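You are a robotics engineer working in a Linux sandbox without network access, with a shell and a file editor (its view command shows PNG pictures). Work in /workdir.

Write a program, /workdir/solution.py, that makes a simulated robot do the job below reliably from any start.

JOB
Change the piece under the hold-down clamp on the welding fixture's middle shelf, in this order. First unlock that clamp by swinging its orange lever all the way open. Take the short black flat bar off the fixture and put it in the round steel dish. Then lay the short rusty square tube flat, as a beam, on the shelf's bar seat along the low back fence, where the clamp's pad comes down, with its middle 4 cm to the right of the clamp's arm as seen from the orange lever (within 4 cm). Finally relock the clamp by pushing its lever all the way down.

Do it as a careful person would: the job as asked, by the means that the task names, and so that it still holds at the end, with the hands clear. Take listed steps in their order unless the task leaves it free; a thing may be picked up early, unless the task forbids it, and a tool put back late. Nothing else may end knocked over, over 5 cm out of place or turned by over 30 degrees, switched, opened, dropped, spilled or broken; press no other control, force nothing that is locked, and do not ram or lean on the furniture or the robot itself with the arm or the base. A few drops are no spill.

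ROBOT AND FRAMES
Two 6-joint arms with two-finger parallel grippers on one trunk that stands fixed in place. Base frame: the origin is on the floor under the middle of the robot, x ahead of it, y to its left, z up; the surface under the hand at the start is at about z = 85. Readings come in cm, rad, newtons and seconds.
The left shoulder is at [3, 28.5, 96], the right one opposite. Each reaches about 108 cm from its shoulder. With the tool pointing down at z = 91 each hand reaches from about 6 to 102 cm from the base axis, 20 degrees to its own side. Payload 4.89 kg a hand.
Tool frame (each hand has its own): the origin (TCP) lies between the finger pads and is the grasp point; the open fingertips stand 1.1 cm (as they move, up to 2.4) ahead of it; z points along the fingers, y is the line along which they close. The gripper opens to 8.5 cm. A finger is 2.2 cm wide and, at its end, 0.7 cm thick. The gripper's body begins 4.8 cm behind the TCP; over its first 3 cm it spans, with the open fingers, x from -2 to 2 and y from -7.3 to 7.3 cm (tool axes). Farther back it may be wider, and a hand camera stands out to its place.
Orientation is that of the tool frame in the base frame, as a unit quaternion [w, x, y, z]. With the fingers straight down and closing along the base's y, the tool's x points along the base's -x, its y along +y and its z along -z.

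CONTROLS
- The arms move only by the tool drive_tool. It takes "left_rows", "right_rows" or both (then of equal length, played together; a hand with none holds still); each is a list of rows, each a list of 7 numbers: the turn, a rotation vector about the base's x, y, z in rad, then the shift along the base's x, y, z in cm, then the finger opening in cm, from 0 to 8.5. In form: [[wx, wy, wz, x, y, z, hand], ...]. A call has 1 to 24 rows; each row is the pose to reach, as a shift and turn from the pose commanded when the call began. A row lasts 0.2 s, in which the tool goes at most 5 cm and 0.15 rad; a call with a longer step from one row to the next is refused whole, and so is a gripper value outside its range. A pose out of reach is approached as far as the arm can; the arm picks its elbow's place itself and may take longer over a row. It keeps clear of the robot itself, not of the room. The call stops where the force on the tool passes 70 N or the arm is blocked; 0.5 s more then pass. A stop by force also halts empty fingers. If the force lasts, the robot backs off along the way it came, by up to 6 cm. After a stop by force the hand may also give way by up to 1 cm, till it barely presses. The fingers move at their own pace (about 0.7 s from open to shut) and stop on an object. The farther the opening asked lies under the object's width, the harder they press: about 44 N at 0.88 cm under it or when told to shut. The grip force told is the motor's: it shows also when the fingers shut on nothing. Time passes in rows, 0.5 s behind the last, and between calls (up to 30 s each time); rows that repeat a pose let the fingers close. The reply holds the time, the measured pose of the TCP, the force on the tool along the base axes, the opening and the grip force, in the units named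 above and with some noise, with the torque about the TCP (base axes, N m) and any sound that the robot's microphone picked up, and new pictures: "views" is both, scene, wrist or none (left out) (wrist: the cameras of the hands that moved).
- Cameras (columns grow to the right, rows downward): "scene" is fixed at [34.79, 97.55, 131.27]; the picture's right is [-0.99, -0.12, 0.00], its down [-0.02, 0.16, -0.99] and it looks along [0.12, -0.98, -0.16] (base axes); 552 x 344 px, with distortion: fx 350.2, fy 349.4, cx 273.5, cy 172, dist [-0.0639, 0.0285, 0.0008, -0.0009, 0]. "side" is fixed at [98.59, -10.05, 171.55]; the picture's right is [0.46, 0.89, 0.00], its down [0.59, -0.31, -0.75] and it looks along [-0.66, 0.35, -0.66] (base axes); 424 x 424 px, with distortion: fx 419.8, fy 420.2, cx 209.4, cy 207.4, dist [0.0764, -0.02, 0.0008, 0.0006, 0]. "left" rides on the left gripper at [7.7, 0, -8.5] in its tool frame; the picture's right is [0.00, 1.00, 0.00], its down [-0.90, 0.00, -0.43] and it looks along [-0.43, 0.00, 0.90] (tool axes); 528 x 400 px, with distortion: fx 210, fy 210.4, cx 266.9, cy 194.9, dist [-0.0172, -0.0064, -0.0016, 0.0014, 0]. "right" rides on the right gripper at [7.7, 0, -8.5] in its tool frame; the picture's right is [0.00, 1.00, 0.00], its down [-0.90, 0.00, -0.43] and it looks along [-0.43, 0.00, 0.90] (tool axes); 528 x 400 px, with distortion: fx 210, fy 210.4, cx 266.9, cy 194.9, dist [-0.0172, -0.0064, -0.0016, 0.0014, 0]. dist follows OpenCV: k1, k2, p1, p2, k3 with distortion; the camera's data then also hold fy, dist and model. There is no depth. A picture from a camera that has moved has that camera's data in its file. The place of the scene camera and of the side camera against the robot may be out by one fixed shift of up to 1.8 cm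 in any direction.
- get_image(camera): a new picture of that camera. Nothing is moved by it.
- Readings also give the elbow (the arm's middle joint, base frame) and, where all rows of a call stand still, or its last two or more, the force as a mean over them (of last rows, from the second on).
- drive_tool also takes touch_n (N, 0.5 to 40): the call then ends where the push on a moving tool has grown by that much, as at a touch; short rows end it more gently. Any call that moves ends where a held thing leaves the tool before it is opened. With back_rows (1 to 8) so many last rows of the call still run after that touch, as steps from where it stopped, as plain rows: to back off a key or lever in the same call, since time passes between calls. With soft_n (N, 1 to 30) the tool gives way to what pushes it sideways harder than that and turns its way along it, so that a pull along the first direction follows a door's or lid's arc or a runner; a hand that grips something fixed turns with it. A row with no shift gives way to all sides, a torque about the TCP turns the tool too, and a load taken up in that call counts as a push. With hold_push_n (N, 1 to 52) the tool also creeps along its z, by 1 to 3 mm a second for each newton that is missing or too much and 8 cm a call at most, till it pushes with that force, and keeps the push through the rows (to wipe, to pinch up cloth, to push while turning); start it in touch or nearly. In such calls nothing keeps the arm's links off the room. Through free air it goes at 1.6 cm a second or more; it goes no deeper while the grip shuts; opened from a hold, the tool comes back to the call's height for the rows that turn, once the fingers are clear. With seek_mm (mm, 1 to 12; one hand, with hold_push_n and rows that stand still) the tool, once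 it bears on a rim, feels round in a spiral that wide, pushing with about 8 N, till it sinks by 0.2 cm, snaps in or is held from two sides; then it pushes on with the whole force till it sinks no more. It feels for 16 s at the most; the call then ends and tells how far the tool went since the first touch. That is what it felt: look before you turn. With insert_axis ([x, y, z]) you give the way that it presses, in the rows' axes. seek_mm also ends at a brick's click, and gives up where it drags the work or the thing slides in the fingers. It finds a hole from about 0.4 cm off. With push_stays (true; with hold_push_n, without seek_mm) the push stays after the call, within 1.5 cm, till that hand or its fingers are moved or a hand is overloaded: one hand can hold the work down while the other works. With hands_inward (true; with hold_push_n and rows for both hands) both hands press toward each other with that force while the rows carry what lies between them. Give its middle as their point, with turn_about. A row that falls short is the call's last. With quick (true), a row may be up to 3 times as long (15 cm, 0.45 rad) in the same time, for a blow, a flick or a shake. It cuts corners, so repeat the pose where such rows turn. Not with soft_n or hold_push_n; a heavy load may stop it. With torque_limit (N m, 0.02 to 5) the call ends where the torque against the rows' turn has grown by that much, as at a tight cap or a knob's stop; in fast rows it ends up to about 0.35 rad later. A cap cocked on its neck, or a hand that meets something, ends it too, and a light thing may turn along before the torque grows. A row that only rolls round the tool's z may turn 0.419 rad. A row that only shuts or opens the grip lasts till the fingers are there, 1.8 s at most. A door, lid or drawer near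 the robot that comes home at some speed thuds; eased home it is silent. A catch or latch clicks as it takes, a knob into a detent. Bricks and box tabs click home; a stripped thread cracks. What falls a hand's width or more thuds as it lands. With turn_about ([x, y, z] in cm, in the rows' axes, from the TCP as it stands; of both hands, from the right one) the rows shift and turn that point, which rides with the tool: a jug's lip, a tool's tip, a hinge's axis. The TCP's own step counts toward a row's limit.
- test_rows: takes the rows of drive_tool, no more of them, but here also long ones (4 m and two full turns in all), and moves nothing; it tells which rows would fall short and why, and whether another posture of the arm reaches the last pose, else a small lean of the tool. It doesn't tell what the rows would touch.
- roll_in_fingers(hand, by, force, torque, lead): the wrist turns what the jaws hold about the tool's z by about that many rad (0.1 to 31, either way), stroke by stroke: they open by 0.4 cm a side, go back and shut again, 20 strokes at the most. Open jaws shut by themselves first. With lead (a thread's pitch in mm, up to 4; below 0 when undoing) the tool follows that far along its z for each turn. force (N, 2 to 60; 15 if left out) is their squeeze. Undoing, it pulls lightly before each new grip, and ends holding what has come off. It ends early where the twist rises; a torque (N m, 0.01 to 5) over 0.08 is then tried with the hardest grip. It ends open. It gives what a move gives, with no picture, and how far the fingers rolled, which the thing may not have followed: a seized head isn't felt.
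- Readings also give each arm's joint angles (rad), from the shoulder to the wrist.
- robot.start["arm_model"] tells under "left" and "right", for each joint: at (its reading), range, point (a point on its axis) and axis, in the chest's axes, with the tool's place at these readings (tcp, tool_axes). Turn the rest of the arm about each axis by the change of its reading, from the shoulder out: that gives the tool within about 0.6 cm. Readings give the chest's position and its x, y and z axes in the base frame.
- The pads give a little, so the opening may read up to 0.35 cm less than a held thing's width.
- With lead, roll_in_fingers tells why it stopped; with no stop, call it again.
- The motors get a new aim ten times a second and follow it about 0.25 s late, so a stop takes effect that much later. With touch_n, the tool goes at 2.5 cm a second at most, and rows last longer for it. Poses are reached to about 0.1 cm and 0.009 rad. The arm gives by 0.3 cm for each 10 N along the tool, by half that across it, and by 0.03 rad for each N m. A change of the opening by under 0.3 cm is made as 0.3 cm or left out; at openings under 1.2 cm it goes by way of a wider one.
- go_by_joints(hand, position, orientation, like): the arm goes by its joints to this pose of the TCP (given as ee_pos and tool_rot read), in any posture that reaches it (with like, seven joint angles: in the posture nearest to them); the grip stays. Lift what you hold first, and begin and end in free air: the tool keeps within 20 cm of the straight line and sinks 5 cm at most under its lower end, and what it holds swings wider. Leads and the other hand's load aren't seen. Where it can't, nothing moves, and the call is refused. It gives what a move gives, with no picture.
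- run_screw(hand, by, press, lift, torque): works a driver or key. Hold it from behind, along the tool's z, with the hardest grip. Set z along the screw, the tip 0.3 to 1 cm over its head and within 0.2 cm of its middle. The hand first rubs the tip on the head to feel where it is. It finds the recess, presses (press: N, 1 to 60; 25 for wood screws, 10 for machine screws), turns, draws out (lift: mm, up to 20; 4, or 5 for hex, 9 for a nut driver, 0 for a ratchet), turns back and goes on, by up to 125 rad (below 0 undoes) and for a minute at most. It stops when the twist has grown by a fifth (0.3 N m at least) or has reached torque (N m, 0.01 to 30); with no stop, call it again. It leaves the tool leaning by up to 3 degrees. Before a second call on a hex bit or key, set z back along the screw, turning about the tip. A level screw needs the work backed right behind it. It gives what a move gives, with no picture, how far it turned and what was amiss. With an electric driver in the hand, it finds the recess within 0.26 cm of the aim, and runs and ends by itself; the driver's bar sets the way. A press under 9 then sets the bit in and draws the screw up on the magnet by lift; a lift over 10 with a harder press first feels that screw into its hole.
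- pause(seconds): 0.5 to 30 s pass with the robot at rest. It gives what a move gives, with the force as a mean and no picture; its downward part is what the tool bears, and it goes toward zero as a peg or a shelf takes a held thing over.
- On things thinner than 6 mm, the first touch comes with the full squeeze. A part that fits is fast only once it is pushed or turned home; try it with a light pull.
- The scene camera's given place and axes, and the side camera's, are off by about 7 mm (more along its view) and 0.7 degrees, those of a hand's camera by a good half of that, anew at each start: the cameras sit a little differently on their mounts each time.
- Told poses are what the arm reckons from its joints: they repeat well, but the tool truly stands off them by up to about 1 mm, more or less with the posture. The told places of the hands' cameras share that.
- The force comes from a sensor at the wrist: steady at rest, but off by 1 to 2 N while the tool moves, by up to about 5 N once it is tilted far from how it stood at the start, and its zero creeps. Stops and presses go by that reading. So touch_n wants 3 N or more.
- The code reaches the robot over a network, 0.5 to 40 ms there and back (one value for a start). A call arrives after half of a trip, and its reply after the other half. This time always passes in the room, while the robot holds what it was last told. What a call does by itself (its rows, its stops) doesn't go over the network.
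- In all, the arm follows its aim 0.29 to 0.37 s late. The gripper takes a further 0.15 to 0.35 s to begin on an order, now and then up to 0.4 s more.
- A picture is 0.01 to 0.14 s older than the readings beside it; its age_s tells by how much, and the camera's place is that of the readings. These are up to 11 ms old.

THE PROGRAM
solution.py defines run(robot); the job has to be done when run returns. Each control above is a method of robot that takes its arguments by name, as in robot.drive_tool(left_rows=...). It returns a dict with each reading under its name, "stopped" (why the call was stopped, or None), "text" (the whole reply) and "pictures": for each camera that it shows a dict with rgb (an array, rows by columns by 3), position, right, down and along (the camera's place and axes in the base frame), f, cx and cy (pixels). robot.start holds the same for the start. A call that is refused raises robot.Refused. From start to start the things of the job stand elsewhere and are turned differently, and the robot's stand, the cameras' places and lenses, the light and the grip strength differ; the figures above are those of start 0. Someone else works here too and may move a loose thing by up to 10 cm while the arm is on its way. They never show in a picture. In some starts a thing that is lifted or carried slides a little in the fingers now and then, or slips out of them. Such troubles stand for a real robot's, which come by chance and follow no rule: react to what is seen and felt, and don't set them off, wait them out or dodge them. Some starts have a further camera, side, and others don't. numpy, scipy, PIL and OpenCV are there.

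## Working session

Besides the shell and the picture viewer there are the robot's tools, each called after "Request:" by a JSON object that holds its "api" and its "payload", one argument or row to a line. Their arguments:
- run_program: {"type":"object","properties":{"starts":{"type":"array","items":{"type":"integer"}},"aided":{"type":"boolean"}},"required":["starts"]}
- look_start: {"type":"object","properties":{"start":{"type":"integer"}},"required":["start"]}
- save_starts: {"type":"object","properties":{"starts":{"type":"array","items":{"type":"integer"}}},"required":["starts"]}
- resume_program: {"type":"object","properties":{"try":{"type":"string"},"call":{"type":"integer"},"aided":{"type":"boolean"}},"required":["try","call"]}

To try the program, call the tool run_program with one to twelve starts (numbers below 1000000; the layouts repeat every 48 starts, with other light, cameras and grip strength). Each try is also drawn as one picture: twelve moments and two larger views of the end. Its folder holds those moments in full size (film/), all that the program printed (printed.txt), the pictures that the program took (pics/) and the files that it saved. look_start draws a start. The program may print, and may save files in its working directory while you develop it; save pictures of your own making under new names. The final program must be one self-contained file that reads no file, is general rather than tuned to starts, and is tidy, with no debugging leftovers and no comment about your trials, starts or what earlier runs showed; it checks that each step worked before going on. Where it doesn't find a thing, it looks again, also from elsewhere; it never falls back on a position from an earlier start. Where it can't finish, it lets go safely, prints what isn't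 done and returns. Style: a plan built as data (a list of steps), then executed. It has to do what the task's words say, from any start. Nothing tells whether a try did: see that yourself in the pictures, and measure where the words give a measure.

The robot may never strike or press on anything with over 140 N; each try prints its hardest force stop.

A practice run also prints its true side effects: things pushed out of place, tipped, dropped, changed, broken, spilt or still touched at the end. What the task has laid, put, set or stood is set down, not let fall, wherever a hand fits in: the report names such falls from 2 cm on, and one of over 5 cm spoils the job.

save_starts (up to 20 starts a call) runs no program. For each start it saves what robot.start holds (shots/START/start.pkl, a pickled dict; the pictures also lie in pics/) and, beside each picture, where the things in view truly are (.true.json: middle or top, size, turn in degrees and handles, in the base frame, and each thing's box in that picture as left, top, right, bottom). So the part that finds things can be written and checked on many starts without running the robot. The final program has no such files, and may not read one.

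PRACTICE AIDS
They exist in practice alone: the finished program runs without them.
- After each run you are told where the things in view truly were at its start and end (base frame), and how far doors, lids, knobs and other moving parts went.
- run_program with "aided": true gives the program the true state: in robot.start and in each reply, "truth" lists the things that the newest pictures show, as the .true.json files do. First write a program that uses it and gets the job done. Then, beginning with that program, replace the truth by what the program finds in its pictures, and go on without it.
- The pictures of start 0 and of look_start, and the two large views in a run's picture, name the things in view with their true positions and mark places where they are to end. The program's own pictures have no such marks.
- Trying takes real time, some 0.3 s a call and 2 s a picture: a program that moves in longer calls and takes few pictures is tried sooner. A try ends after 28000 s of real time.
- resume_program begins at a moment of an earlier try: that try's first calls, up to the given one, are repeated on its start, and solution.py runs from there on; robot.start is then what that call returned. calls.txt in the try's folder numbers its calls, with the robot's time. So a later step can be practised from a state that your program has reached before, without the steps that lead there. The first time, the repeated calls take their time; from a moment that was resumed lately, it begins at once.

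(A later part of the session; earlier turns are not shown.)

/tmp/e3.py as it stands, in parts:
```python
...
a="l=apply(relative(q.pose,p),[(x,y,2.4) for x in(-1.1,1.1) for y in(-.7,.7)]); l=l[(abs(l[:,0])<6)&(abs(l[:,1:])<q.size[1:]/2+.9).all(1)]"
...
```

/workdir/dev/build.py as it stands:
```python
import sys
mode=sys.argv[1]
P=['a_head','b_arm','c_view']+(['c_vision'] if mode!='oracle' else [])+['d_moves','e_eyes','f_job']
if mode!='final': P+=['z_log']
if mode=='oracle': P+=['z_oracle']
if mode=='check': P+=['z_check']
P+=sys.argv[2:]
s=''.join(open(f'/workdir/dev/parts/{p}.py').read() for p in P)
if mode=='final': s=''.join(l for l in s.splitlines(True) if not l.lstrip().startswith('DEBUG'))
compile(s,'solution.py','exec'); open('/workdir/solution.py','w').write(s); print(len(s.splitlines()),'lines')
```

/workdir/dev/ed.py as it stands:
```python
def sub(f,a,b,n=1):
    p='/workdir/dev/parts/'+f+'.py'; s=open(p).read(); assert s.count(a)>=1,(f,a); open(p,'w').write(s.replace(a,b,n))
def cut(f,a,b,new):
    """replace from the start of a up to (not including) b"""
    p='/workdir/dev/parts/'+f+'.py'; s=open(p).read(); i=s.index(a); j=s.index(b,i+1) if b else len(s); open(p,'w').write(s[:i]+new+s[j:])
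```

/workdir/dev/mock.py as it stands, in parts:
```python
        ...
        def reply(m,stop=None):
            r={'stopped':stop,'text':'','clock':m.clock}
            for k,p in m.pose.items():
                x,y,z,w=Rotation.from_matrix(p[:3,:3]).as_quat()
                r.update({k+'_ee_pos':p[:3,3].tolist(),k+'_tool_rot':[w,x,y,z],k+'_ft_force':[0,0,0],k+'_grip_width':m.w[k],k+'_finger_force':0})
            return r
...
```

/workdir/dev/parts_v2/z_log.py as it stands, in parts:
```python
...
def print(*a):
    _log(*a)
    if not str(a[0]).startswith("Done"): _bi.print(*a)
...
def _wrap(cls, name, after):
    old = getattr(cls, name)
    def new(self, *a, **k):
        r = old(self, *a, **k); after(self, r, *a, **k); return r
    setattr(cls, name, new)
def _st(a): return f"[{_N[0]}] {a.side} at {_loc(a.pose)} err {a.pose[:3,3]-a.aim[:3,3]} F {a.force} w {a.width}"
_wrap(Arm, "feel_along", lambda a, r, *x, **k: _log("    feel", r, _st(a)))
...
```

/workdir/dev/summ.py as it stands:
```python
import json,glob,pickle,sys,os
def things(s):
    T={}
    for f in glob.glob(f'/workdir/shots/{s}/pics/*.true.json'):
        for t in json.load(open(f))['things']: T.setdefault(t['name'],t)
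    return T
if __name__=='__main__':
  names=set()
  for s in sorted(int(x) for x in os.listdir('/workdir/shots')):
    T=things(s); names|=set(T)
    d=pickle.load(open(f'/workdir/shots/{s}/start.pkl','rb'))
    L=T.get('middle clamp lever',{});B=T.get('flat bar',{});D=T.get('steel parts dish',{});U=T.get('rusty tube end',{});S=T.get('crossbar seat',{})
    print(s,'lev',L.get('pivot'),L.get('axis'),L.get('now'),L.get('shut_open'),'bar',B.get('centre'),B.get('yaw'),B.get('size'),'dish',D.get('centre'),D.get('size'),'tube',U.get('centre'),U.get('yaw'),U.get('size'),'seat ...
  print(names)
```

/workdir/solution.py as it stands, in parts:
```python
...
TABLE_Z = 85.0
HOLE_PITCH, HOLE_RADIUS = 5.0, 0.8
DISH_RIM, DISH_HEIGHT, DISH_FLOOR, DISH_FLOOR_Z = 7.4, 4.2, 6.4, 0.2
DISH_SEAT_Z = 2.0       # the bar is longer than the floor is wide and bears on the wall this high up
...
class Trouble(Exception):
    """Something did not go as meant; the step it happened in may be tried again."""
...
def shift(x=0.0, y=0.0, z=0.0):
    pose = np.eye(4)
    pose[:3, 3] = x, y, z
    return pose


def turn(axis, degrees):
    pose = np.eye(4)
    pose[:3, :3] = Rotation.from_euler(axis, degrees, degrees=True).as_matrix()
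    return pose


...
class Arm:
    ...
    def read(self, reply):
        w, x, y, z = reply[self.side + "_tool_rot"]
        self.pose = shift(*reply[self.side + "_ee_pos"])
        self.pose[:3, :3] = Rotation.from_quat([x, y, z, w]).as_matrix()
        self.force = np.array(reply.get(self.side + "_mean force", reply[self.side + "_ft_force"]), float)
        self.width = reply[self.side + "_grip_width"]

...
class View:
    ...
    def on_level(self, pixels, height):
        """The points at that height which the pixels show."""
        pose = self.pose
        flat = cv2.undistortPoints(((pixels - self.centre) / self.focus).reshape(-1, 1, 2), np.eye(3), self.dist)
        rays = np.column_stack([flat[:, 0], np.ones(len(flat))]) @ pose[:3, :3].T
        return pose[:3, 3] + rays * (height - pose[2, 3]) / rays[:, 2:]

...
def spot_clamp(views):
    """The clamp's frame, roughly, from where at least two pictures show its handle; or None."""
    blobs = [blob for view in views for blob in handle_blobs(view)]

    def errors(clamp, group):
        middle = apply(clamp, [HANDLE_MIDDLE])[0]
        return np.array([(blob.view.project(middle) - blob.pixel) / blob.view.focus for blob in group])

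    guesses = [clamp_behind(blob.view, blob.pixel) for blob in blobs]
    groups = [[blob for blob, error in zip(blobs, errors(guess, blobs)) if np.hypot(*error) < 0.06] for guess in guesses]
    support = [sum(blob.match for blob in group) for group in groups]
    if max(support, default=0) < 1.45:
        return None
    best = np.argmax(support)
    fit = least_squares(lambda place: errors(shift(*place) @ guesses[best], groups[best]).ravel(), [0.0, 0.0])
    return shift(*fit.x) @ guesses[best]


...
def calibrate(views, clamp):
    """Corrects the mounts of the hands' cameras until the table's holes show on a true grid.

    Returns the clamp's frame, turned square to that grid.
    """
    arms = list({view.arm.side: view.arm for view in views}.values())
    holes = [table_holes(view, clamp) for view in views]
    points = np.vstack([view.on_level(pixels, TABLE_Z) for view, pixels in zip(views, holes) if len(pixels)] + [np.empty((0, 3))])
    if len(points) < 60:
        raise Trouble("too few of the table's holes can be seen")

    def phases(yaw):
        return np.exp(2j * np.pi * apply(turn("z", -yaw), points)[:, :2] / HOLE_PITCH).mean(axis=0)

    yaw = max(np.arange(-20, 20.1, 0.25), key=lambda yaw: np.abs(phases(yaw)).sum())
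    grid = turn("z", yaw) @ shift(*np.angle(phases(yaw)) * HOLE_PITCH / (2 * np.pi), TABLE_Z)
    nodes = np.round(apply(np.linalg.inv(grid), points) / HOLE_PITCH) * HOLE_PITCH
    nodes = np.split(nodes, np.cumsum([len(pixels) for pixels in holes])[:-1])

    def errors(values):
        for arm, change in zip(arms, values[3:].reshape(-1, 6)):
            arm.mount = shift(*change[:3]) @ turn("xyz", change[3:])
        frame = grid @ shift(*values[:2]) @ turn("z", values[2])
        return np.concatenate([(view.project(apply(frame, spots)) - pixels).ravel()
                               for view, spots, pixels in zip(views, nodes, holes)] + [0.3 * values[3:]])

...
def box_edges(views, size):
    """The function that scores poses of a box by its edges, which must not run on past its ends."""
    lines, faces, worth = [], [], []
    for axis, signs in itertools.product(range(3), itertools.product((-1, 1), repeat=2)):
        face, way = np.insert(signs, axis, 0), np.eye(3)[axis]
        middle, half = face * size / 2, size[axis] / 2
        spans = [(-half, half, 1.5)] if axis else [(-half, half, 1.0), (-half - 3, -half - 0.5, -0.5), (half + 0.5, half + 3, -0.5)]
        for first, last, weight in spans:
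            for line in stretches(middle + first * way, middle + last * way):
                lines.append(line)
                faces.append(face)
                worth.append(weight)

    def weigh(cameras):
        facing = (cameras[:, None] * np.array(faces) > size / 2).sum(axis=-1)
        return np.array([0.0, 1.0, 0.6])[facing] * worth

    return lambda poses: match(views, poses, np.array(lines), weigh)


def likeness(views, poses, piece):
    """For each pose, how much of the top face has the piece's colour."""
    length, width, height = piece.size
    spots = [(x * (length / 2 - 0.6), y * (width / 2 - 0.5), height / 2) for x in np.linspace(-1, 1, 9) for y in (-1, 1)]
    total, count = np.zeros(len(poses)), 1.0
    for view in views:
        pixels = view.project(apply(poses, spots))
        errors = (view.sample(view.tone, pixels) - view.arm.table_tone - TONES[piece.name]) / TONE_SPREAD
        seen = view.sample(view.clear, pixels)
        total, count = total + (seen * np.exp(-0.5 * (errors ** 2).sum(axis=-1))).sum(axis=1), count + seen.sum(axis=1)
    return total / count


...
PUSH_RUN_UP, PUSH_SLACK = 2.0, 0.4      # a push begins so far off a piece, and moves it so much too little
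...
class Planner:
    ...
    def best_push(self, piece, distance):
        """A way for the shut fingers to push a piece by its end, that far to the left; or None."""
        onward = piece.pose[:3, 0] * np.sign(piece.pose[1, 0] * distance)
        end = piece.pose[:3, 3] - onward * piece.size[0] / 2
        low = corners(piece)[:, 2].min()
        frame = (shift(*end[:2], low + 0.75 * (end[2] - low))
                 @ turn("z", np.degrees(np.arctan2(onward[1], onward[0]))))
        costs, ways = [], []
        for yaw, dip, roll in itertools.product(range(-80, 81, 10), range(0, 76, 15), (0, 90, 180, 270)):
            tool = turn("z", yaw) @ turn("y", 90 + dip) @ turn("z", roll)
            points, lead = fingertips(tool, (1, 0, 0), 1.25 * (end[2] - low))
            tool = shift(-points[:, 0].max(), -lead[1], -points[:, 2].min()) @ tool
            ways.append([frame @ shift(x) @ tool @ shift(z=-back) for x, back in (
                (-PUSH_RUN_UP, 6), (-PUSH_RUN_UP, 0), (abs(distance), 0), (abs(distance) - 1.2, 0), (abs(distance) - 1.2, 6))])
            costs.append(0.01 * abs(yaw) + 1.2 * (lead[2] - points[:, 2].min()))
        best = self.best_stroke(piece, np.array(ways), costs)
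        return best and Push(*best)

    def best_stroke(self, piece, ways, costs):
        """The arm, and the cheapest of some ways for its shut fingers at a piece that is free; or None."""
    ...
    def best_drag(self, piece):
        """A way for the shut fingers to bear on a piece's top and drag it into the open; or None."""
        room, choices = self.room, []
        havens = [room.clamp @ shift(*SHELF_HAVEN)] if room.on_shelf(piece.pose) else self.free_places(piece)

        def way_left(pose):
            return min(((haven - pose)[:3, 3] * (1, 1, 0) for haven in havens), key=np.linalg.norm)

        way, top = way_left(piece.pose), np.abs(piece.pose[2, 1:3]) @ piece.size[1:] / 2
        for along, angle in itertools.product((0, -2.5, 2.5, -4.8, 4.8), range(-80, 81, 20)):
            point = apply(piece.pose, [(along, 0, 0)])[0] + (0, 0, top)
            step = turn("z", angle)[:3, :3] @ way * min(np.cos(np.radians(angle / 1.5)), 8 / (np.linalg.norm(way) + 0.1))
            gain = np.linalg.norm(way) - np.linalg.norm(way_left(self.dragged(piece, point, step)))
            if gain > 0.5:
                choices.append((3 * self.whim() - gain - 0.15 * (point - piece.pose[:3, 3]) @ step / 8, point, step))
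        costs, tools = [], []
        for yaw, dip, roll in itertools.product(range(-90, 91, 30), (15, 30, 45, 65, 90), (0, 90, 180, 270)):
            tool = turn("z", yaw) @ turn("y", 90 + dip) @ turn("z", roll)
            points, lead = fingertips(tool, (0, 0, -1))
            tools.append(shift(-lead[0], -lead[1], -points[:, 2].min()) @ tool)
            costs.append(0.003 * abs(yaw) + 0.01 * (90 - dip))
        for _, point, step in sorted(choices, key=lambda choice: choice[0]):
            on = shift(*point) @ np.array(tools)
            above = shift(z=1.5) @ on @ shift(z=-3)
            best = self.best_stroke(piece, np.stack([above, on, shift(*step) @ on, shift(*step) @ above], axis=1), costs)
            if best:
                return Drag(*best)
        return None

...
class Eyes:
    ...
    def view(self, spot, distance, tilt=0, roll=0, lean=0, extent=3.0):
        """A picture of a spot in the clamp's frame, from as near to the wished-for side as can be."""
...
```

```bash
cd /workdir/dev && cat > /tmp/e7.py <<'EOF'
import sys; sys.path.insert(0,'/workdir/dev')
from ed import *
sub('c_vision','''    groups = [[blob for blob, error in zip(blobs, errors(guess, blobs)) if np.hypot(*error) < 0.06] for guess in guesses]
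''','''    groups = [[blob for blob, error in zip(blobs, errors(guess, blobs)) if np.hypot(*error) < 0.06]
              for guess in guesses]
''')
sub('c_vision','''    points = np.vstack([view.on_level(pixels, TABLE_Z) for view, pixels in zip(views, holes) if len(pixels)] + [np.empty((0, 3))])
    if len(points) < 60:
        raise Trouble("too few of the table's holes can be seen")
''','''    if sum(len(pixels) for pixels in holes) < 60:
        raise Trouble("too few of the table's holes can be seen")
    points = np.vstack([view.on_level(pixels, TABLE_Z) for view, pixels in zip(views, holes) if len(pixels)])
''')
sub('c_vision','''        spans = [(-half, half, 1.5)] if axis else [(-half, half, 1.0), (-half - 3, -half - 0.5, -0.5), (half + 0.5, half + 3, -0.5)]
''','''        beyond = [(-half - 3, -half - 0.5, -0.5), (half + 0.5, half + 3, -0.5)]
        spans = [(-half, half, 1.5)] if axis else [(-half, half, 1.0), *beyond]
''')
sub('c_vision','''    spots = [(x * (length / 2 - 0.6), y * (width / 2 - 0.5), height / 2) for x in np.linspace(-1, 1, 9) for y in (-1, 1)]
''','''    spots = [(x * (length / 2 - 0.6), y * (width / 2 - 0.5), height / 2)
             for x in np.linspace(-1, 1, 9) for y in (-1, 1)]
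''')
sub('d_moves','''        costs, ways = [], []
        for yaw, dip, roll in itertools.product(range(-80, 81, 10)''','''        stages = [(-PUSH_RUN_UP, 6), (-PUSH_RUN_UP, 0), (abs(distance), 0),
                  (abs(distance) - 1.2, 0), (abs(distance) - 1.2, 6)]
        costs, ways = [], []
        for yaw, dip, roll in itertools.product(range(-80, 81, 10)''')
sub('d_moves','''for x, back in (
                (-PUSH_RUN_UP, 6), (-PUSH_RUN_UP, 0), (abs(distance), 0), (abs(distance) - 1.2, 0), (abs(distance) - 1.2, 6))])
''','''for x, back in stages])
''')
sub('d_moves','''            step = turn("z", angle)[:3, :3] @ way * min(np.cos(np.radians(angle / 1.5)), 8 / (np.linalg.norm(way) + 0.1))
''','''            share = min(np.cos(np.radians(angle / 1.5)), 8 / (np.linalg.norm(way) + 0.1))
            step = turn("z", angle)[:3, :3] @ way * share
''')
sub('d_moves','''            best = self.best_stroke(piece, np.stack([above, on, shift(*step) @ on, shift(*step) @ above], axis=1), costs)
''','''            ways = np.stack([above, on, shift(*step) @ on, shift(*step) @ above], axis=1)
            best = self.best_stroke(piece, ways, costs)
''')
EOF
python /tmp/e7.py; cd /workdir; python dev/build.py final; awk 'length>120 {print FILENAME":"FNR": "length": "$0}' solution.py
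cat > dev/lint.py <<'EOF'
import ast,re,collections,builtins
s=open('/workdir/solution.py').read(); t=ast.parse(s)
loads=collections.Counter(n.id for n in ast.walk(t) if isinstance(n,ast.Name) and isinstance(n.ctx,ast.Load)); attrs=collections.Counter(n.attr for n in ast.walk(t) if isinstance(n,ast.Attribute) and isinstance(n.ctx,ast.Load))
defined=set(dir(builtins))
for n in ast.walk(t):
    if isinstance(n,(ast.FunctionDef,ast.ClassDef)):
        defined.add(n.name)
        if not loads[n.name]+attrs[n.name] and not n.name.startswith('__'): print('unused def',n.name)
    if isinstance(n,ast.Name) and isinstance(n.ctx,ast.Store):
        defined.add(n.id)
        if not loads[n.id]+attrs[n.id] and n.id!='_': print('unused',n.id,n.lineno)
    if isinstance(n,ast.Attribute) and isinstance(n.ctx,ast.Store) and not attrs[n.attr]: print('unused attr',n.attr)
    if isinstance(n,ast.alias):
        defined.add(n.asname or n.name)
        if not loads[n.asname or n.name]: print('unused import',n.name)
    if isinstance(n,ast.arg): defined.add(n.arg)
    if isinstance(n,ast.ExceptHandler) and n.name: defined.add(n.name)
    if isinstance(n,ast.FunctionDef):
        L={m.id for m in ast.walk(n) if isinstance(m,ast.Name) and isinstance(m.ctx,ast.Load)}
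        for v in {m.id for m in ast.walk(n) if isinstance(m,ast.Name) and isinstance(m.ctx,ast.Store)}|{a.arg for a in n.args.args}:
            if v not in L and v not in('_','self'): print('unused local',n.name,v)
print('undefined',set(loads)-defined)
EOF
python dev/lint.py; export OMP_NUM_THREADS=1 OPENBLAS_NUM_THREADS=1; python dev/mock.py any 2 | sed 's/\.[0-9]* calls/ calls/' > /tmp/m.txt; grep -c "^ok" /tmp/m.txt; grep -v "^ok" /tmp/m.txt | cut -c1-400
```

```text
1739 lines
unused DISH_FLOOR_Z 28
unused attr force
undefined set()
48
```

```bash
cd /workdir/dev && cat > /tmp/e8.py <<'EOF'
import sys; sys.path.insert(0,'/workdir/dev')
from ed import *
sub('a_head','DISH_RIM, DISH_HEIGHT, DISH_FLOOR, DISH_FLOOR_Z = 7.4, 4.2, 6.4, 0.2','DISH_RIM, DISH_HEIGHT, DISH_FLOOR = 7.4, 4.2, 6.4')
sub('b_arm','''        self.force = np.array(reply.get(self.side + "_mean force", reply[self.side + "_ft_force"]), float)
''','')
sub('z_log','def _st(a):','''_wrap(Arm, "read", lambda s, r, reply: setattr(s, "force", np.array(reply.get(s.side + "_mean force", reply[s.side + "_ft_force"]), float)))
def _st(a):''')
EOF
python /tmp/e8.py; cd /workdir; python dev/build.py final; python dev/lint.py; cp solution.py dev/final_v1.py
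```

```text
1738 lines
undefined set()
```

Request:
{"api": "run_program", "payload": {
  "starts": [1000,1001,1002,1003,1004,1005]
}}

```text
start 1000: the program ran to its end; ended at 408 s after 149 calls; force stops 0; side effects: none; picture: runs/023_start1000/film.png
truly, at the start (base frame, cm): middle clamp lever middle [77.8, 13.8, 116.8], turned to -0.0 degrees (shut 0.0, open 58.0); flat bar middle [94.0, 10.0, 112.9], turned -90.0 degrees; steel parts dish middle [66.3, -23.9, 87.1], turned -9.0 degrees; rusty tube end middle [73.7, 21.9, 86.3], turned -89.0 degrees; crossbar seat top [95.4, 15.1, 112.3], turned -90.0 degrees
truly, at the end (base frame, cm): middle clamp lever middle [77.8, 13.8, 116.8], turned to -0.0 degrees (shut 0.0, open 58.0); flat bar middle [66.0, -24.0, 87.3], turned 125.0 degrees; steel parts dish middle [66.3, -23.8, 87.1], turned -8.0 degrees; rusty tube end middle [95.2, 10.2, 113.6], turned 88.0 degrees; crossbar seat top [95.4, 15.1, 112.3], turned -90.0 degrees
truly, parts that move: middle clamp lever turns from 0 (shut) to 58 (open) degrees: -0 at the start, -0 to 57.9 on the way, -0 at the end; middle clamp bar turns from -1 (shut) to 82 (open) degrees: -0 at the start, -0 to 79.5 on the way, 0 at the end; right clamp bar turns from -1 (shut) to 82 (open) degrees: 0 at the start, 0 to 0 on the way, -0 at the end; right push clamp plunger slides from -1 (shut) to 14 (open) mm: 0 at the start, 0 to 0 on the way, -0 at the end; right push clamp lever turns from 0 (shut) to 98 (open) degrees: 0 at the start, 0 to 0 on the way, 0 at the end; right clamp lever turns from 0 (shut) to 58 (open) degrees: -0 at the start, -0 to -0 on the way, 0 at the end; left clamp bar turns from -1 (shut) to 82 (open) degrees: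 0 at the start, 0 to 0 on the way, -0 at the end; left push clamp plunger slides from -1 (shut) to 14 (open) mm: 12.1 at the start, 12.1 to 12.1 on the way, 12.1 at the end
Done: find the fixture.
Done: unlock the middle clamp.
Done: put the flat bar in the dish.
Done: lay the tube on the bar seat.
Done: relock the middle clamp.
Done: see that both pieces are still in place.
Done: take the hands away.

start 1001: the program ran to its end; ended at 502 s after 208 calls; force stops 0; side effects: none; picture: runs/023_start1001/film.png
truly, at the start (base frame, cm): middle clamp lever middle [47.8, 23.8, 116.8], turned to -0.0 degrees (shut 0.0, open 58.0); flat bar middle [64.0, 20.0, 112.9], turned -90.0 degrees; steel parts dish middle [34.3, -23.7, 87.1], turned -104.0 degrees; rusty tube end middle [40.7, 24.0, 86.3], turned -55.0 degrees; crossbar seat top [65.4, 25.1, 112.3], turned -90.0 degrees; right clamp bar middle [61.3, -6.0, 138.7], turned to 0.0 degrees (shut -1.0, open 82.0); right push clamp lever middle [64.7, -13.6, 133.5], turned to 0.0 degrees (shut 0.0, open 98.0); right clamp lever middle [62.9, -19.5, 138.7], turned to -0.0 degrees (shut 0.0, open 58.0); middle clamp bar middle [61.4, 23.8, 118.2], turned to -0.0 degrees (shut -1.0, open 82.0); left clamp bar middle [61.3, 56.2, 138.1], turned to 0.0 degrees (shut -1.0, open 82.0); left push clamp plunger middle [66.1, 57.0, 133.6], slid to 1.21 (shut -0.1, open 1.4); foot plate middle [65.9, -2.6, 104.8], turned -90.0 degrees
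truly, at the end (base frame, cm): middle clamp lever middle [47.8, 23.8, 116.8], turned to -0.0 degrees (shut 0.0, open 58.0); flat bar middle [34.3, -23.8, 87.4], turned -31.0 degrees; steel parts dish middle [34.3, -23.7, 87.1], turned -104.0 degrees; rusty tube end middle [65.4, 19.8, 113.6], turned 90.0 degrees; crossbar seat top [65.4, 25.1, 112.3], turned -90.0 degrees; left clamp bar middle [61.3, 56.2, 138.1], turned to -0.0 degrees (shut -1.0, open 82.0); middle clamp bar middle [61.4, 23.8, 118.2], turned to 0.0 degrees (shut -1.0, open 82.0); right clamp lever middle [62.9, -19.5, 138.7], turned to 0.0 degrees (shut 0.0, open 58.0); foot plate middle [32.4, -40.0, 91.3], turned -90.0 degrees; foot plate middle [65.4, 51.8, 104.8], turned -90.0 degrees; foot plate middle [33.3, -40.2, 90.7], turned -90.0 degrees; foot plate middle [33.0, -40.2, 90.1], turned -90.0 degrees
truly, parts that move: middle clamp lever turns from 0 (shut) to 58 (open) degrees: -0 at the start, -0 to 57.9 on the way, -0 at the end; right clamp bar turns from -1 (shut) to 82 (open) degrees: 0 at the start, 0 to 0 on the way, -0 at the end; right push clamp lever turns from 0 (shut) to 98 (open) degrees: 0 at the start, 0 to 0 on the way, 0 at the end; right clamp lever turns from 0 (shut) to 58 (open) degrees: -0 at the start, -0 to -0 on the way, 0 at the end; middle clamp bar turns from -1 (shut) to 82 (open) degrees: -0 at the start, -0 to 79.5 on the way, 0 at the end; left clamp bar turns from -1 (shut) to 82 (open) degrees: 0 at the start, 0 to 0 on the way, -0 at the end; left push clamp plunger slides from -1 (shut) to 14 (open) mm: 12.1 at the start, 12.1 to 12.1 on the way, 12.1 at the end; left push clamp lever turns from 0 (shut) to 98 (open) degrees: 98 at the start, 98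 to 98 on the way, 98 at the end
Done: find the fixture.
Done: unlock the middle clamp.
Done: put the flat bar in the dish.
Trying to lay the tube on the bar seat: there is no free way for the left arm.
Done: lay the tube on the bar seat.
Done: relock the middle clamp.
Done: see that both pieces are still in place.
Done: take the hands away.

start 1002: the program ran to its end; ended at 428 s after 184 calls; force stops 0; side effects: none; picture: runs/023_start1002/film.png
truly, at the start (base frame, cm): middle clamp lever middle [47.8, 23.8, 116.8], turned to -0.0 degrees (shut 0.0, open 58.0); flat bar middle [64.0, 20.0, 112.9], turned -90.0 degrees; steel parts dish middle [37.5, -19.3, 87.1], turned -54.0 degrees; rusty tube end middle [38.4, 14.0, 86.3], turned -15.0 degrees; crossbar seat top [65.4, 25.1, 112.3], turned -90.0 degrees; right clamp bar middle [61.3, -6.0, 138.7], turned to 0.0 degrees (shut -1.0, open 82.0); right clamp lever middle [62.9, -19.5, 138.7], turned to -0.0 degrees (shut 0.0, open 58.0); middle clamp bar middle [61.4, 23.8, 118.2], turned to -0.0 degrees (shut -1.0, open 82.0); left clamp bar middle [61.3, 56.2, 138.1], turned to 0.0 degrees (shut -1.0, open 82.0); left push clamp lever middle [62.1, 58.6, 133.6], turned to 98.0 degrees (shut 0.0, open 98.0); left push clamp plunger middle [66.1, 57.0, 133.6], slid to 1.21 (shut -0.1, open 1.4); foot plate middle [65.9, -2.6, 104.8], turned -90.0 degrees; welding fixture middle [63.7, 24.8, 115.6], turned -90.0 degrees
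truly, at the end (base frame, cm): middle clamp lever middle [47.8, 23.8, 116.8], turned to -0.0 degrees (shut 0.0, open 58.0); flat bar middle [37.6, -19.3, 87.3], turned 135.0 degrees; steel parts dish middle [37.5, -19.3, 87.1], turned -54.0 degrees; rusty tube end middle [65.3, 19.8, 113.6], turned 90.0 degrees; crossbar seat top [65.4, 25.1, 112.3], turned -90.0 degrees; left clamp bar middle [61.3, 56.2, 138.1], turned to -0.0 degrees (shut -1.0, open 82.0); left push clamp lever middle [62.1, 58.6, 133.6], turned to 98.0 degrees (shut 0.0, open 98.0); left push clamp plunger middle [66.1, 57.0, 133.6], slid to 1.21 (shut -0.1, open 1.4); left clamp lever middle [62.9, 69.7, 138.1], turned to 0.0 degrees (shut 0.0, open 58.0); middle clamp bar middle [61.4, 23.8, 118.2], turned to 0.0 degrees (shut -1.0, open 82.0); right clamp lever middle [62.9, -19.5, 138.7], turned to 0.0 degrees (shut 0.0, open 58.0); foot plate middle [32.4, -40.0, 91.3], turned -90.0 degrees; foot plate middle [65.4, 51.8, 104.8], turned -90.0 degrees; foot plate middle [33.3, -40.2, 90.7], turned -90.0 degrees; foot plate middle [33.0, -40.2, 90.1], turned -90.0 degrees
truly, parts that move: middle clamp lever turns from 0 (shut) to 58 (open) degrees: -0 at the start, -0 to 57.7 on the way, -0 at the end; right clamp bar turns from -1 (shut) to 82 (open) degrees: 0 at the start, 0 to 0 on the way, -0 at the end; right clamp lever turns from 0 (shut) to 58 (open) degrees: -0 at the start, -0 to -0 on the way, 0 at the end; middle clamp bar turns from -1 (shut) to 82 (open) degrees: -0 at the start, -0 to 78.9 on the way, 0 at the end; left clamp bar turns from -1 (shut) to 82 (open) degrees: 0 at the start, 0 to 0 on the way, -0 at the end; left push clamp lever turns from 0 (shut) to 98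 (open) degrees: 98 at the start, 98 to 98 on the way, 98 at the end; left push clamp plunger slides from -1 (shut) to 14 (open) mm: 12.1 at the start, 12.1 to 12.1 on the way, 12.1 at the end; torch trigger slides from 0 (shut) to 5 (open) mm: -0 at the start, -0 to -0 on the way, -0 at the end
Done: find the fixture.
Done: unlock the middle clamp.
The flat bar slipped out of the left hand.
Trying to put the flat bar in the dish: the flat bar has to be taken again.
Done: put the flat bar in the dish.
The square tube slipped out of the left hand.
Trying to lay the tube on the bar seat: the square tube has to be taken again.
The square tube slipped out of the left hand.
Trying to lay the tube on the bar seat: the square tube has to be taken again.
Done: lay the tube on the bar seat.
Done: relock the middle clamp.
Done: see that both pieces are still in place.
Done: take the hands away.

start 1003: the program ran to its end; ended at 268 s after 110 calls; force stops 0; side effects: none; picture: runs/023_start1003/film.png
truly, at the start (base frame, cm): middle clamp lever middle [62.8, 18.8, 116.8], turned to -0.0 degrees (shut 0.0, open 58.0); flat bar middle [79.0, 15.0, 112.9], turned -90.0 degrees; steel parts dish middle [50.9, -16.2, 87.1], turned -180.0 degrees; rusty tube end middle [54.0, 7.8, 86.3], turned -38.0 degrees; crossbar seat top [80.4, 20.1, 112.3], turned -90.0 degrees; right clamp bar middle [76.3, -11.0, 138.7], turned to 0.0 degrees (shut -1.0, open 82.0); right push clamp lever middle [79.7, -18.6, 133.5], turned to 0.0 degrees (shut 0.0, open 98.0)
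truly, at the end (base frame, cm): middle clamp lever middle [62.8, 18.8, 116.8], turned to -0.0 degrees (shut 0.0, open 58.0); flat bar middle [50.9, -16.3, 87.2], turned -60.0 degrees; steel parts dish middle [50.9, -16.4, 87.1], turned -178.0 degrees; rusty tube end middle [80.3, 14.8, 113.6], turned -90.0 degrees; crossbar seat top [80.4, 20.1, 112.3], turned -90.0 degrees; left clamp bar middle [76.3, 51.2, 138.1], turned to -0.0 degrees (shut -1.0, open 82.0); left push clamp lever middle [77.1, 53.6, 133.6], turned to 98.0 degrees (shut 0.0, open 98.0)
truly, parts that move: middle clamp lever turns from 0 (shut) to 58 (open) degrees: -0 at the start, -0 to 58 on the way, -0 at the end; right clamp bar turns from -1 (shut) to 82 (open) degrees: 0 at the start, 0 to 0 on the way, -0 at the end; right push clamp lever turns from 0 (shut) to 98 (open) degrees: 0 at the start, 0 to 0 on the way, 0 at the end; middle clamp bar turns from -1 (shut) to 82 (open) degrees: -0 at the start, -0 to 79.7 on the way, 0 at the end; left clamp bar turns from -1 (shut) to 82 (open) degrees: 0 at the start, 0 to 0 on the way, -0 at the end; left push clamp plunger slides from -1 (shut) to 14 (open) mm: 12.1 at the start, 12.1 to 12.1 on the way, 12.1 at the end; left push clamp lever turns from 0 (shut) to 98 (open) degrees: 98 at the start, 98 to 98 on the way, 98 at the end; torch trigger slides from 0 (shut) to 5 (open) mm: -0 at the start, -0 to -0 on the way, -0 at the end
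Done: find the fixture.
Done: unlock the middle clamp.
Done: put the flat bar in the dish.
Done: lay the tube on the bar seat.
Done: relock the middle clamp.
Done: see that both pieces are still in place.
Done: take the hands away.

start 1004: the program ran to its end; ended at 257 s after 108 calls; force stops 0; side effects: none; picture: runs/023_start1004/film.png
truly, at the start (base frame, cm): middle clamp lever middle [47.8, 13.8, 116.8], turned to -0.0 degrees (shut 0.0, open 58.0); flat bar middle [64.0, 10.0, 112.9], turned -90.0 degrees; steel parts dish middle [34.7, -17.2, 87.1], turned -55.0 degrees; rusty tube end middle [33.3, 10.1, 86.3], turned -59.0 degrees; crossbar seat top [65.4, 15.1, 112.3], turned -90.0 degrees; right clamp bar middle [61.3, -16.0, 138.7], turned to 0.0 degrees (shut -1.0, open 82.0); left clamp bar middle [61.3, 46.2, 138.1], turned to 0.0 degrees (shut -1.0, open 82.0); left push clamp lever middle [62.1, 48.6, 133.6], turned to 98.0 degrees (shut 0.0, open 98.0); right push clamp lever middle [64.7, -23.6, 133.5], turned to 0.0 degrees (shut 0.0, open 98.0); middle clamp bar middle [61.4, 13.8, 118.2], turned to -0.0 degrees (shut -1.0, open 82.0); right clamp lever middle [62.9, -29.5, 138.7], turned to -0.0 degrees (shut 0.0, open 58.0); left push clamp plunger middle [66.1, 47.0, 133.6], slid to 1.21 (shut -0.1, open 1.4); foot plate middle [65.4, 41.8, 104.8], turned -90.0 degrees
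truly, at the end (base frame, cm): middle clamp lever middle [47.8, 13.8, 116.8], turned to -0.0 degrees (shut 0.0, open 58.0); flat bar middle [34.7, -17.2, 87.4], turned 120.0 degrees; steel parts dish middle [34.7, -17.2, 87.1], turned -55.0 degrees; rusty tube end middle [65.3, 9.9, 113.6], turned -90.0 degrees; crossbar seat top [65.4, 15.1, 112.3], turned -90.0 degrees; left clamp bar middle [61.3, 46.2, 138.1], turned to -0.0 degrees (shut -1.0, open 82.0); left push clamp lever middle [62.1, 48.6, 133.6], turned to 98.0 degrees (shut 0.0, open 98.0); right clamp lever middle [62.9, -29.5, 138.7], turned to 0.0 degrees (shut 0.0, open 58.0); right push clamp lever middle [64.7, -23.6, 133.5], turned to 0.0 degrees (shut 0.0, open 98.0); foot plate middle [32.4, -50.0, 91.3], turned -90.0 degrees; right clamp bar middle [61.3, -16.0, 138.7], turned to -0.0 degrees (shut -1.0, open 82.0); foot plate middle [33.3, -50.2, 90.7], turned -90.0 degrees; foot plate middle [65.4, 41.8, 104.8], turned -90.0 degrees; foot plate middle [33.0, -50.2, 90.1], turned -90.0 degrees; foot plate middle [32.5, -50.1, 89.5], turned -88.0 degrees
truly, parts that move: middle clamp lever turns from 0 (shut) to 58 (open) degrees: -0 at the start, -0 to 57.9 on the way, -0 at the end; right clamp bar turns from -1 (shut) to 82 (open) degrees: 0 at the start, 0 to 0 on the way, -0 at the end; left clamp bar turns from -1 (shut) to 82 (open) degrees: 0 at the start, 0 to 0 on the way, -0 at the end; left push clamp lever turns from 0 (shut) to 98 (open) degrees: 98 at the start, 98 to 98 on the way, 98 at the end; right push clamp lever turns from 0 (shut) to 98 (open) degrees: 0 at the start, 0 to 0 on the way, 0 at the end; middle clamp bar turns from -1 (shut) to 82 (open) degrees: -0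 at the start, -0 to 79.5 on the way, 0 at the end; right clamp lever turns from 0 (shut) to 58 (open) degrees: -0 at the start, -0 to -0 on the way, 0 at the end; left push clamp plunger slides from -1 (shut) to 14 (open) mm: 12.1 at the start, 12.1 to 12.1 on the way, 12.1 at the end
Done: find the fixture.
Done: unlock the middle clamp.
Done: put the flat bar in the dish.
Done: lay the tube on the bar seat.
Done: relock the middle clamp.
Done: see that both pieces are still in place.
Done: take the hands away.

start 1005: the program ran to its end; ended at 392 s after 164 calls; force stops 0; side effects: none; picture: runs/023_start1005/film.png
truly, at the start (base frame, cm): middle clamp lever middle [42.8, 18.8, 116.8], turned to -0.0 degrees (shut 0.0, open 58.0); flat bar middle [59.0, 15.0, 112.9], turned -90.0 degrees; steel parts dish middle [32.2, -14.1, 87.1], turned 65.0 degrees; rusty tube end middle [24.4, 27.2, 86.3], turned 80.0 degrees; crossbar seat top [60.4, 20.1, 112.3], turned -90.0 degrees; right clamp bar middle [56.3, -11.0, 138.7], turned to 0.0 degrees (shut -1.0, open 82.0); right push clamp lever middle [59.7, -18.6, 133.5], turned to 0.0 degrees (shut 0.0, open 98.0); right clamp lever middle [57.9, -24.5, 138.7], turned to -0.0 degrees (shut 0.0, open 58.0); left clamp bar middle [56.3, 51.2, 138.1], turned to 0.0 degrees (shut -1.0, open 82.0); left push clamp lever middle [57.1, 53.6, 133.6], turned to 98.0 degrees (shut 0.0, open 98.0); middle clamp bar middle [56.4, 18.8, 118.2], turned to -0.0 degrees (shut -1.0, open 82.0); left push clamp plunger middle [61.1, 52.0, 133.6], slid to 1.21 (shut -0.1, open 1.4); left clamp lever middle [57.9, 64.7, 138.1], turned to -0.0 degrees (shut 0.0, open 58.0); foot plate middle [60.9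, -7.6, 104.8], turned -90.0 degrees; foot plate middle [60.4, 46.8, 104.8], turned -90.0 degrees
truly, at the end (base frame, cm): middle clamp lever middle [42.8, 18.8, 116.8], turned to -0.0 degrees (shut 0.0, open 58.0); flat bar middle [32.1, -14.2, 87.4], turned -165.0 degrees; steel parts dish middle [32.2, -14.1, 87.1], turned 65.0 degrees; rusty tube end middle [60.4, 14.9, 113.6], turned 90.0 degrees; crossbar seat top [60.4, 20.1, 112.3], turned -90.0 degrees; left clamp bar middle [56.3, 51.2, 138.1], turned to -0.0 degrees (shut -1.0, open 82.0); left push clamp lever middle [57.1, 53.6, 133.6], turned to 98.0 degrees (shut 0.0, open 98.0); left push clamp plunger middle [61.1, 52.0, 133.6], slid to 1.21 (shut -0.1, open 1.4); left clamp lever middle [57.9, 64.7, 138.1], turned to 0.0 degrees (shut 0.0, open 58.0); right clamp lever middle [57.9, -24.5, 138.7], turned to 0.0 degrees (shut 0.0, open 58.0); right push clamp lever middle [59.7, -18.6, 133.5], turned to 0.0 degrees (shut 0.0, open 98.0); foot plate middle [60.4, 46.8, 104.8], turned -90.0 degrees; middle clamp bar middle [56.4, 18.8, 118.2], turned to 0.0 degrees (shut -1.0, open 82.0); foot plate middle [27.4, -45.0, 91.3], turned -90.0 degrees; foot plate middle [28.3, -45.2, 90.7], turned -90.0 degrees; right clamp bar middle [56.3, -11.0, 138.7], turned to -0.0 degrees (shut -1.0, open 82.0)
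truly, parts that move: middle clamp lever turns from 0 (shut) to 58 (open) degrees: -0 at the start, -0 to 58 on the way, -0 at the end; right clamp bar turns from -1 (shut) to 82 (open) degrees: 0 at the start, 0 to 0 on the way, -0 at the end; right push clamp lever turns from 0 (shut) to 98 (open) degrees: 0 at the start, 0 to 0 on the way, 0 at the end; right clamp lever turns from 0 (shut) to 58 (open) degrees: -0 at the start, -0 to -0 on the way, 0 at the end; left clamp bar turns from -1 (shut) to 82 (open) degrees: 0 at the start, 0 to 0 on the way, -0 at the end; left push clamp lever turns from 0 (shut) to 98 (open) degrees: 98 at the start, 98 to 98 on the way, 98 at the end; middle clamp bar turns from -1 (shut) to 82 (open) degrees: -0 at the start, -0 to 79.8 on the way, 0 at the end; left push clamp plunger slides from -1 (shut) to 14 (open) mm: 12.1 at the start, 12.1 to 12.1 on the way, 12.1 at the end
Done: find the fixture.
Done: unlock the middle clamp.
Trying to put the flat bar in the dish: the fingers did not close squarely on the flat bar.
Done: put the flat bar in the dish.
Trying to lay the tube on the bar seat: the left arm was held up: stopped in row 13 (left hand): the held thing left the tool; the commanded pose is now the measured one.
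The square tube slipped out of the left hand.
Done: lay the tube on the bar seat.
Done: relock the middle clamp.
Done: see that both pieces are still in place.
Done: take the hands away.
```

View /workdir/runs/023_start1001/film.png

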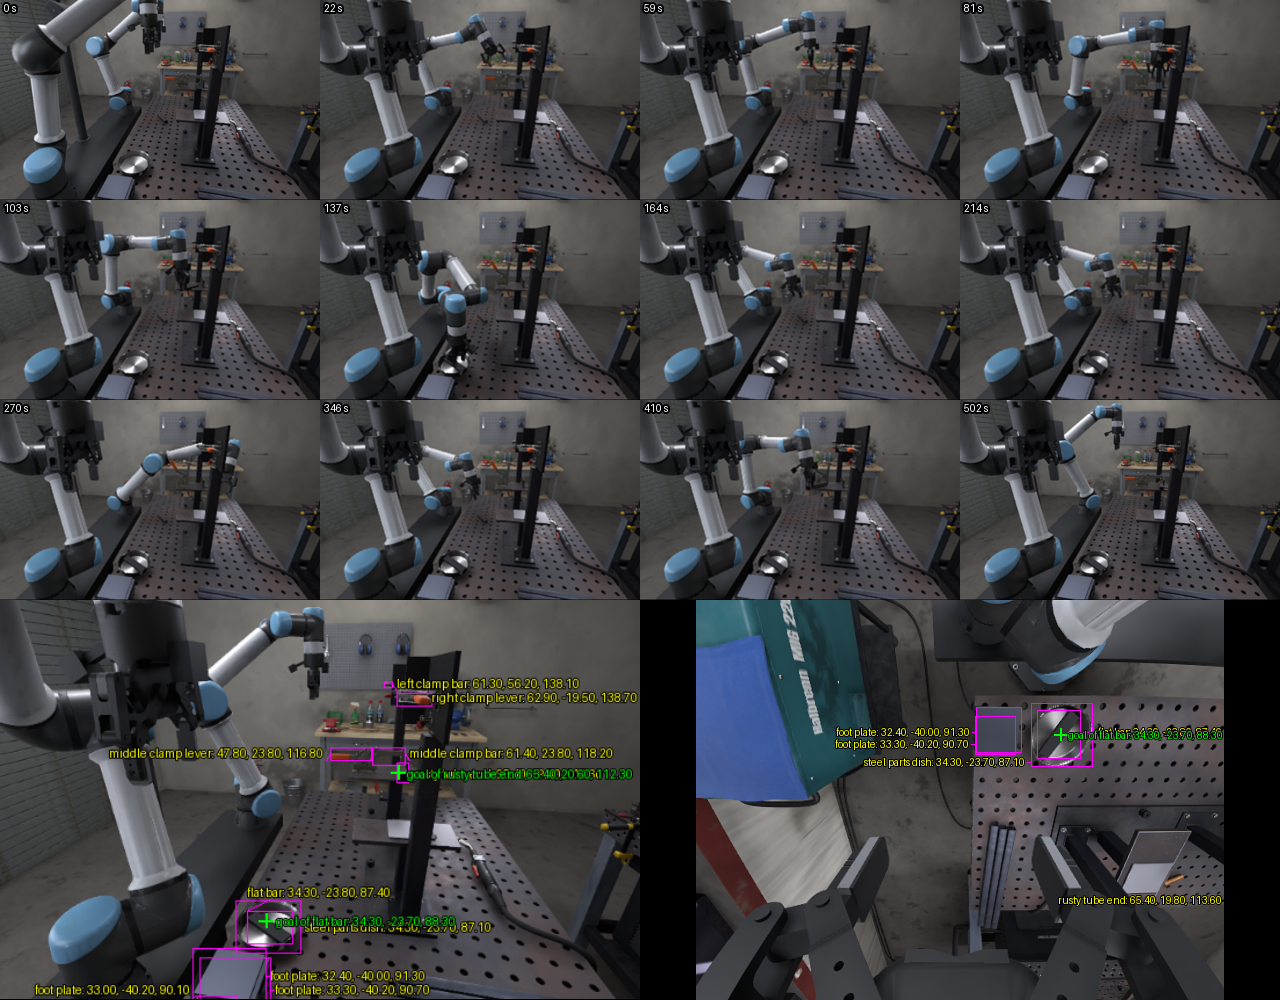

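```bash
cd /workdir; python dev/build.py check
```

```text
1847 lines
```

Request:
{"api": "run_program", "payload": {
  "starts": [1001],
  "aided": true
}}

```text
start 1001: the program ran to its end; ended at 472 s after 158 calls; force stops 0; side effects: flat bar was dropped, not set down; flat bar was let fall 26 cm into its place; picture: runs/024_start1001/film.png
truly, at the start (base frame, cm): middle clamp lever middle [47.8, 23.8, 116.8], turned to -0.0 degrees (shut 0.0, open 58.0); flat bar middle [64.0, 20.0, 112.9], turned -90.0 degrees; steel parts dish middle [34.3, -23.7, 87.1], turned -104.0 degrees; rusty tube end middle [40.7, 24.0, 86.3], turned -55.0 degrees; crossbar seat top [65.4, 25.1, 112.3], turned -90.0 degrees; right clamp bar middle [61.3, -6.0, 138.7], turned to 0.0 degrees (shut -1.0, open 82.0); right push clamp lever middle [64.7, -13.6, 133.5], turned to 0.0 degrees (shut 0.0, open 98.0); right clamp lever middle [62.9, -19.5, 138.7], turned to -0.0 degrees (shut 0.0, open 58.0); middle clamp bar middle [61.4, 23.8, 118.2], turned to -0.0 degrees (shut -1.0, open 82.0); left clamp bar middle [61.3, 56.2, 138.1], turned to 0.0 degrees (shut -1.0, open 82.0); left push clamp plunger middle [66.1, 57.0, 133.6], slid to 1.21 (shut -0.1, open 1.4); foot plate middle [65.9, -2.6, 104.8], turned -90.0 degrees
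truly, at the end (base frame, cm): middle clamp lever middle [49.1, 23.8, 123.8], turned to 57.5 degrees (shut 0.0, open 58.0); flat bar middle [71.2, 1.6, 86.8], turned 127.0 degrees; steel parts dish middle [34.3, -23.7, 87.1], turned -104.0 degrees; rusty tube end middle [40.7, 24.0, 86.3], turned -55.0 degrees; crossbar seat top [65.4, 25.1, 112.3], turned -90.0 degrees; left clamp bar middle [61.3, 56.2, 138.1], turned to -0.0 degrees (shut -1.0, open 82.0); middle clamp bar middle [57.2, 23.8, 122.4], turned to 78.4 degrees (shut -1.0, open 82.0); right clamp lever middle [62.9, -19.5, 138.7], turned to 0.0 degrees (shut 0.0, open 58.0); foot plate middle [32.4, -40.0, 91.3], turned -90.0 degrees; foot plate middle [65.4, 51.8, 104.8], turned -90.0 degrees; foot plate middle [33.3, -40.2, 90.7], turned -90.0 degrees; foot plate middle [33.0, -40.2, 90.1], turned -90.0 degrees
truly, parts that move: middle clamp lever turns from 0 (shut) to 58 (open) degrees: -0 at the start, -0 to 57.8 on the way, 57.5 at the end; right clamp bar turns from -1 (shut) to 82 (open) degrees: 0 at the start, 0 to 0 on the way, -0 at the end; right push clamp lever turns from 0 (shut) to 98 (open) degrees: 0 at the start, 0 to 0 on the way, 0 at the end; right clamp lever turns from 0 (shut) to 58 (open) degrees: -0 at the start, -0 to -0 on the way, 0 at the end; middle clamp bar turns from -1 (shut) to 82 (open) degrees: -0 at the start, -0 to 79.1 on the way, 78.4 at the end; left clamp bar turns from -1 (shut) to 82 (open) degrees: 0 at the start, 0 to 0 on the way, -0 at the end; left push clamp plunger slides from -1 (shut) to 14 (open) mm: 12.1 at the start, 12.1 to 12.1 on the way, 12.1 at the end; left push clamp lever turns from 0 (shut) to 98 (open) degrees: 98 at the start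, 98 to 98 on the way, 98 at the end
Trying to put the flat bar in the dish: the hand touched something on its way to the flat bar.
The flat bar slipped out of the left hand.
Trying to put the flat bar in the dish: the flat bar has to be taken again.
Trying to put the flat bar in the dish: no hand can get at the flat bar where it lies.
Trying to put the flat bar in the dish: no hand can get at the flat bar where it lies.
Trying to put the flat bar in the dish: no hand can get at the flat bar where it lies.
Trying to put the flat bar in the dish: no hand can get at the flat bar where it lies.
Trying to put the flat bar in the dish: no hand can get at the flat bar where it lies.
Trying to put the flat bar in the dish: no hand can get at the flat bar where it lies.
Trying to put the flat bar in the dish: no hand can get at the flat bar where it lies.
Trying to put the flat bar in the dish: no hand can get at the flat bar where it lies.
Trying to put the flat bar in the dish: no hand can get at the flat bar where it lies.
Trying to put the flat bar in the dish: no hand can get at the flat bar where it lies.
Trying to put the flat bar in the dish: no hand can get at the flat bar where it lies.
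Trying to put the flat bar in the dish: no hand can get at the flat bar where it lies.
Trying to put the flat bar in the dish: no hand can get at the flat bar where it lies.
Trying to put the flat bar in the dish: no hand can get at the flat bar where it lies.
Trying to put the flat bar in the dish: no hand can get at the flat bar where it lies.
Trying to put the flat bar in the dish: no hand can get at the flat bar where it lies.
Not done: put the flat bar in the dish; lay the tube on the bar seat; relock the middle clamp; see that both pieces are still in place; take the hands away.
clock 472.2 calls 158 cpu 216.0
```

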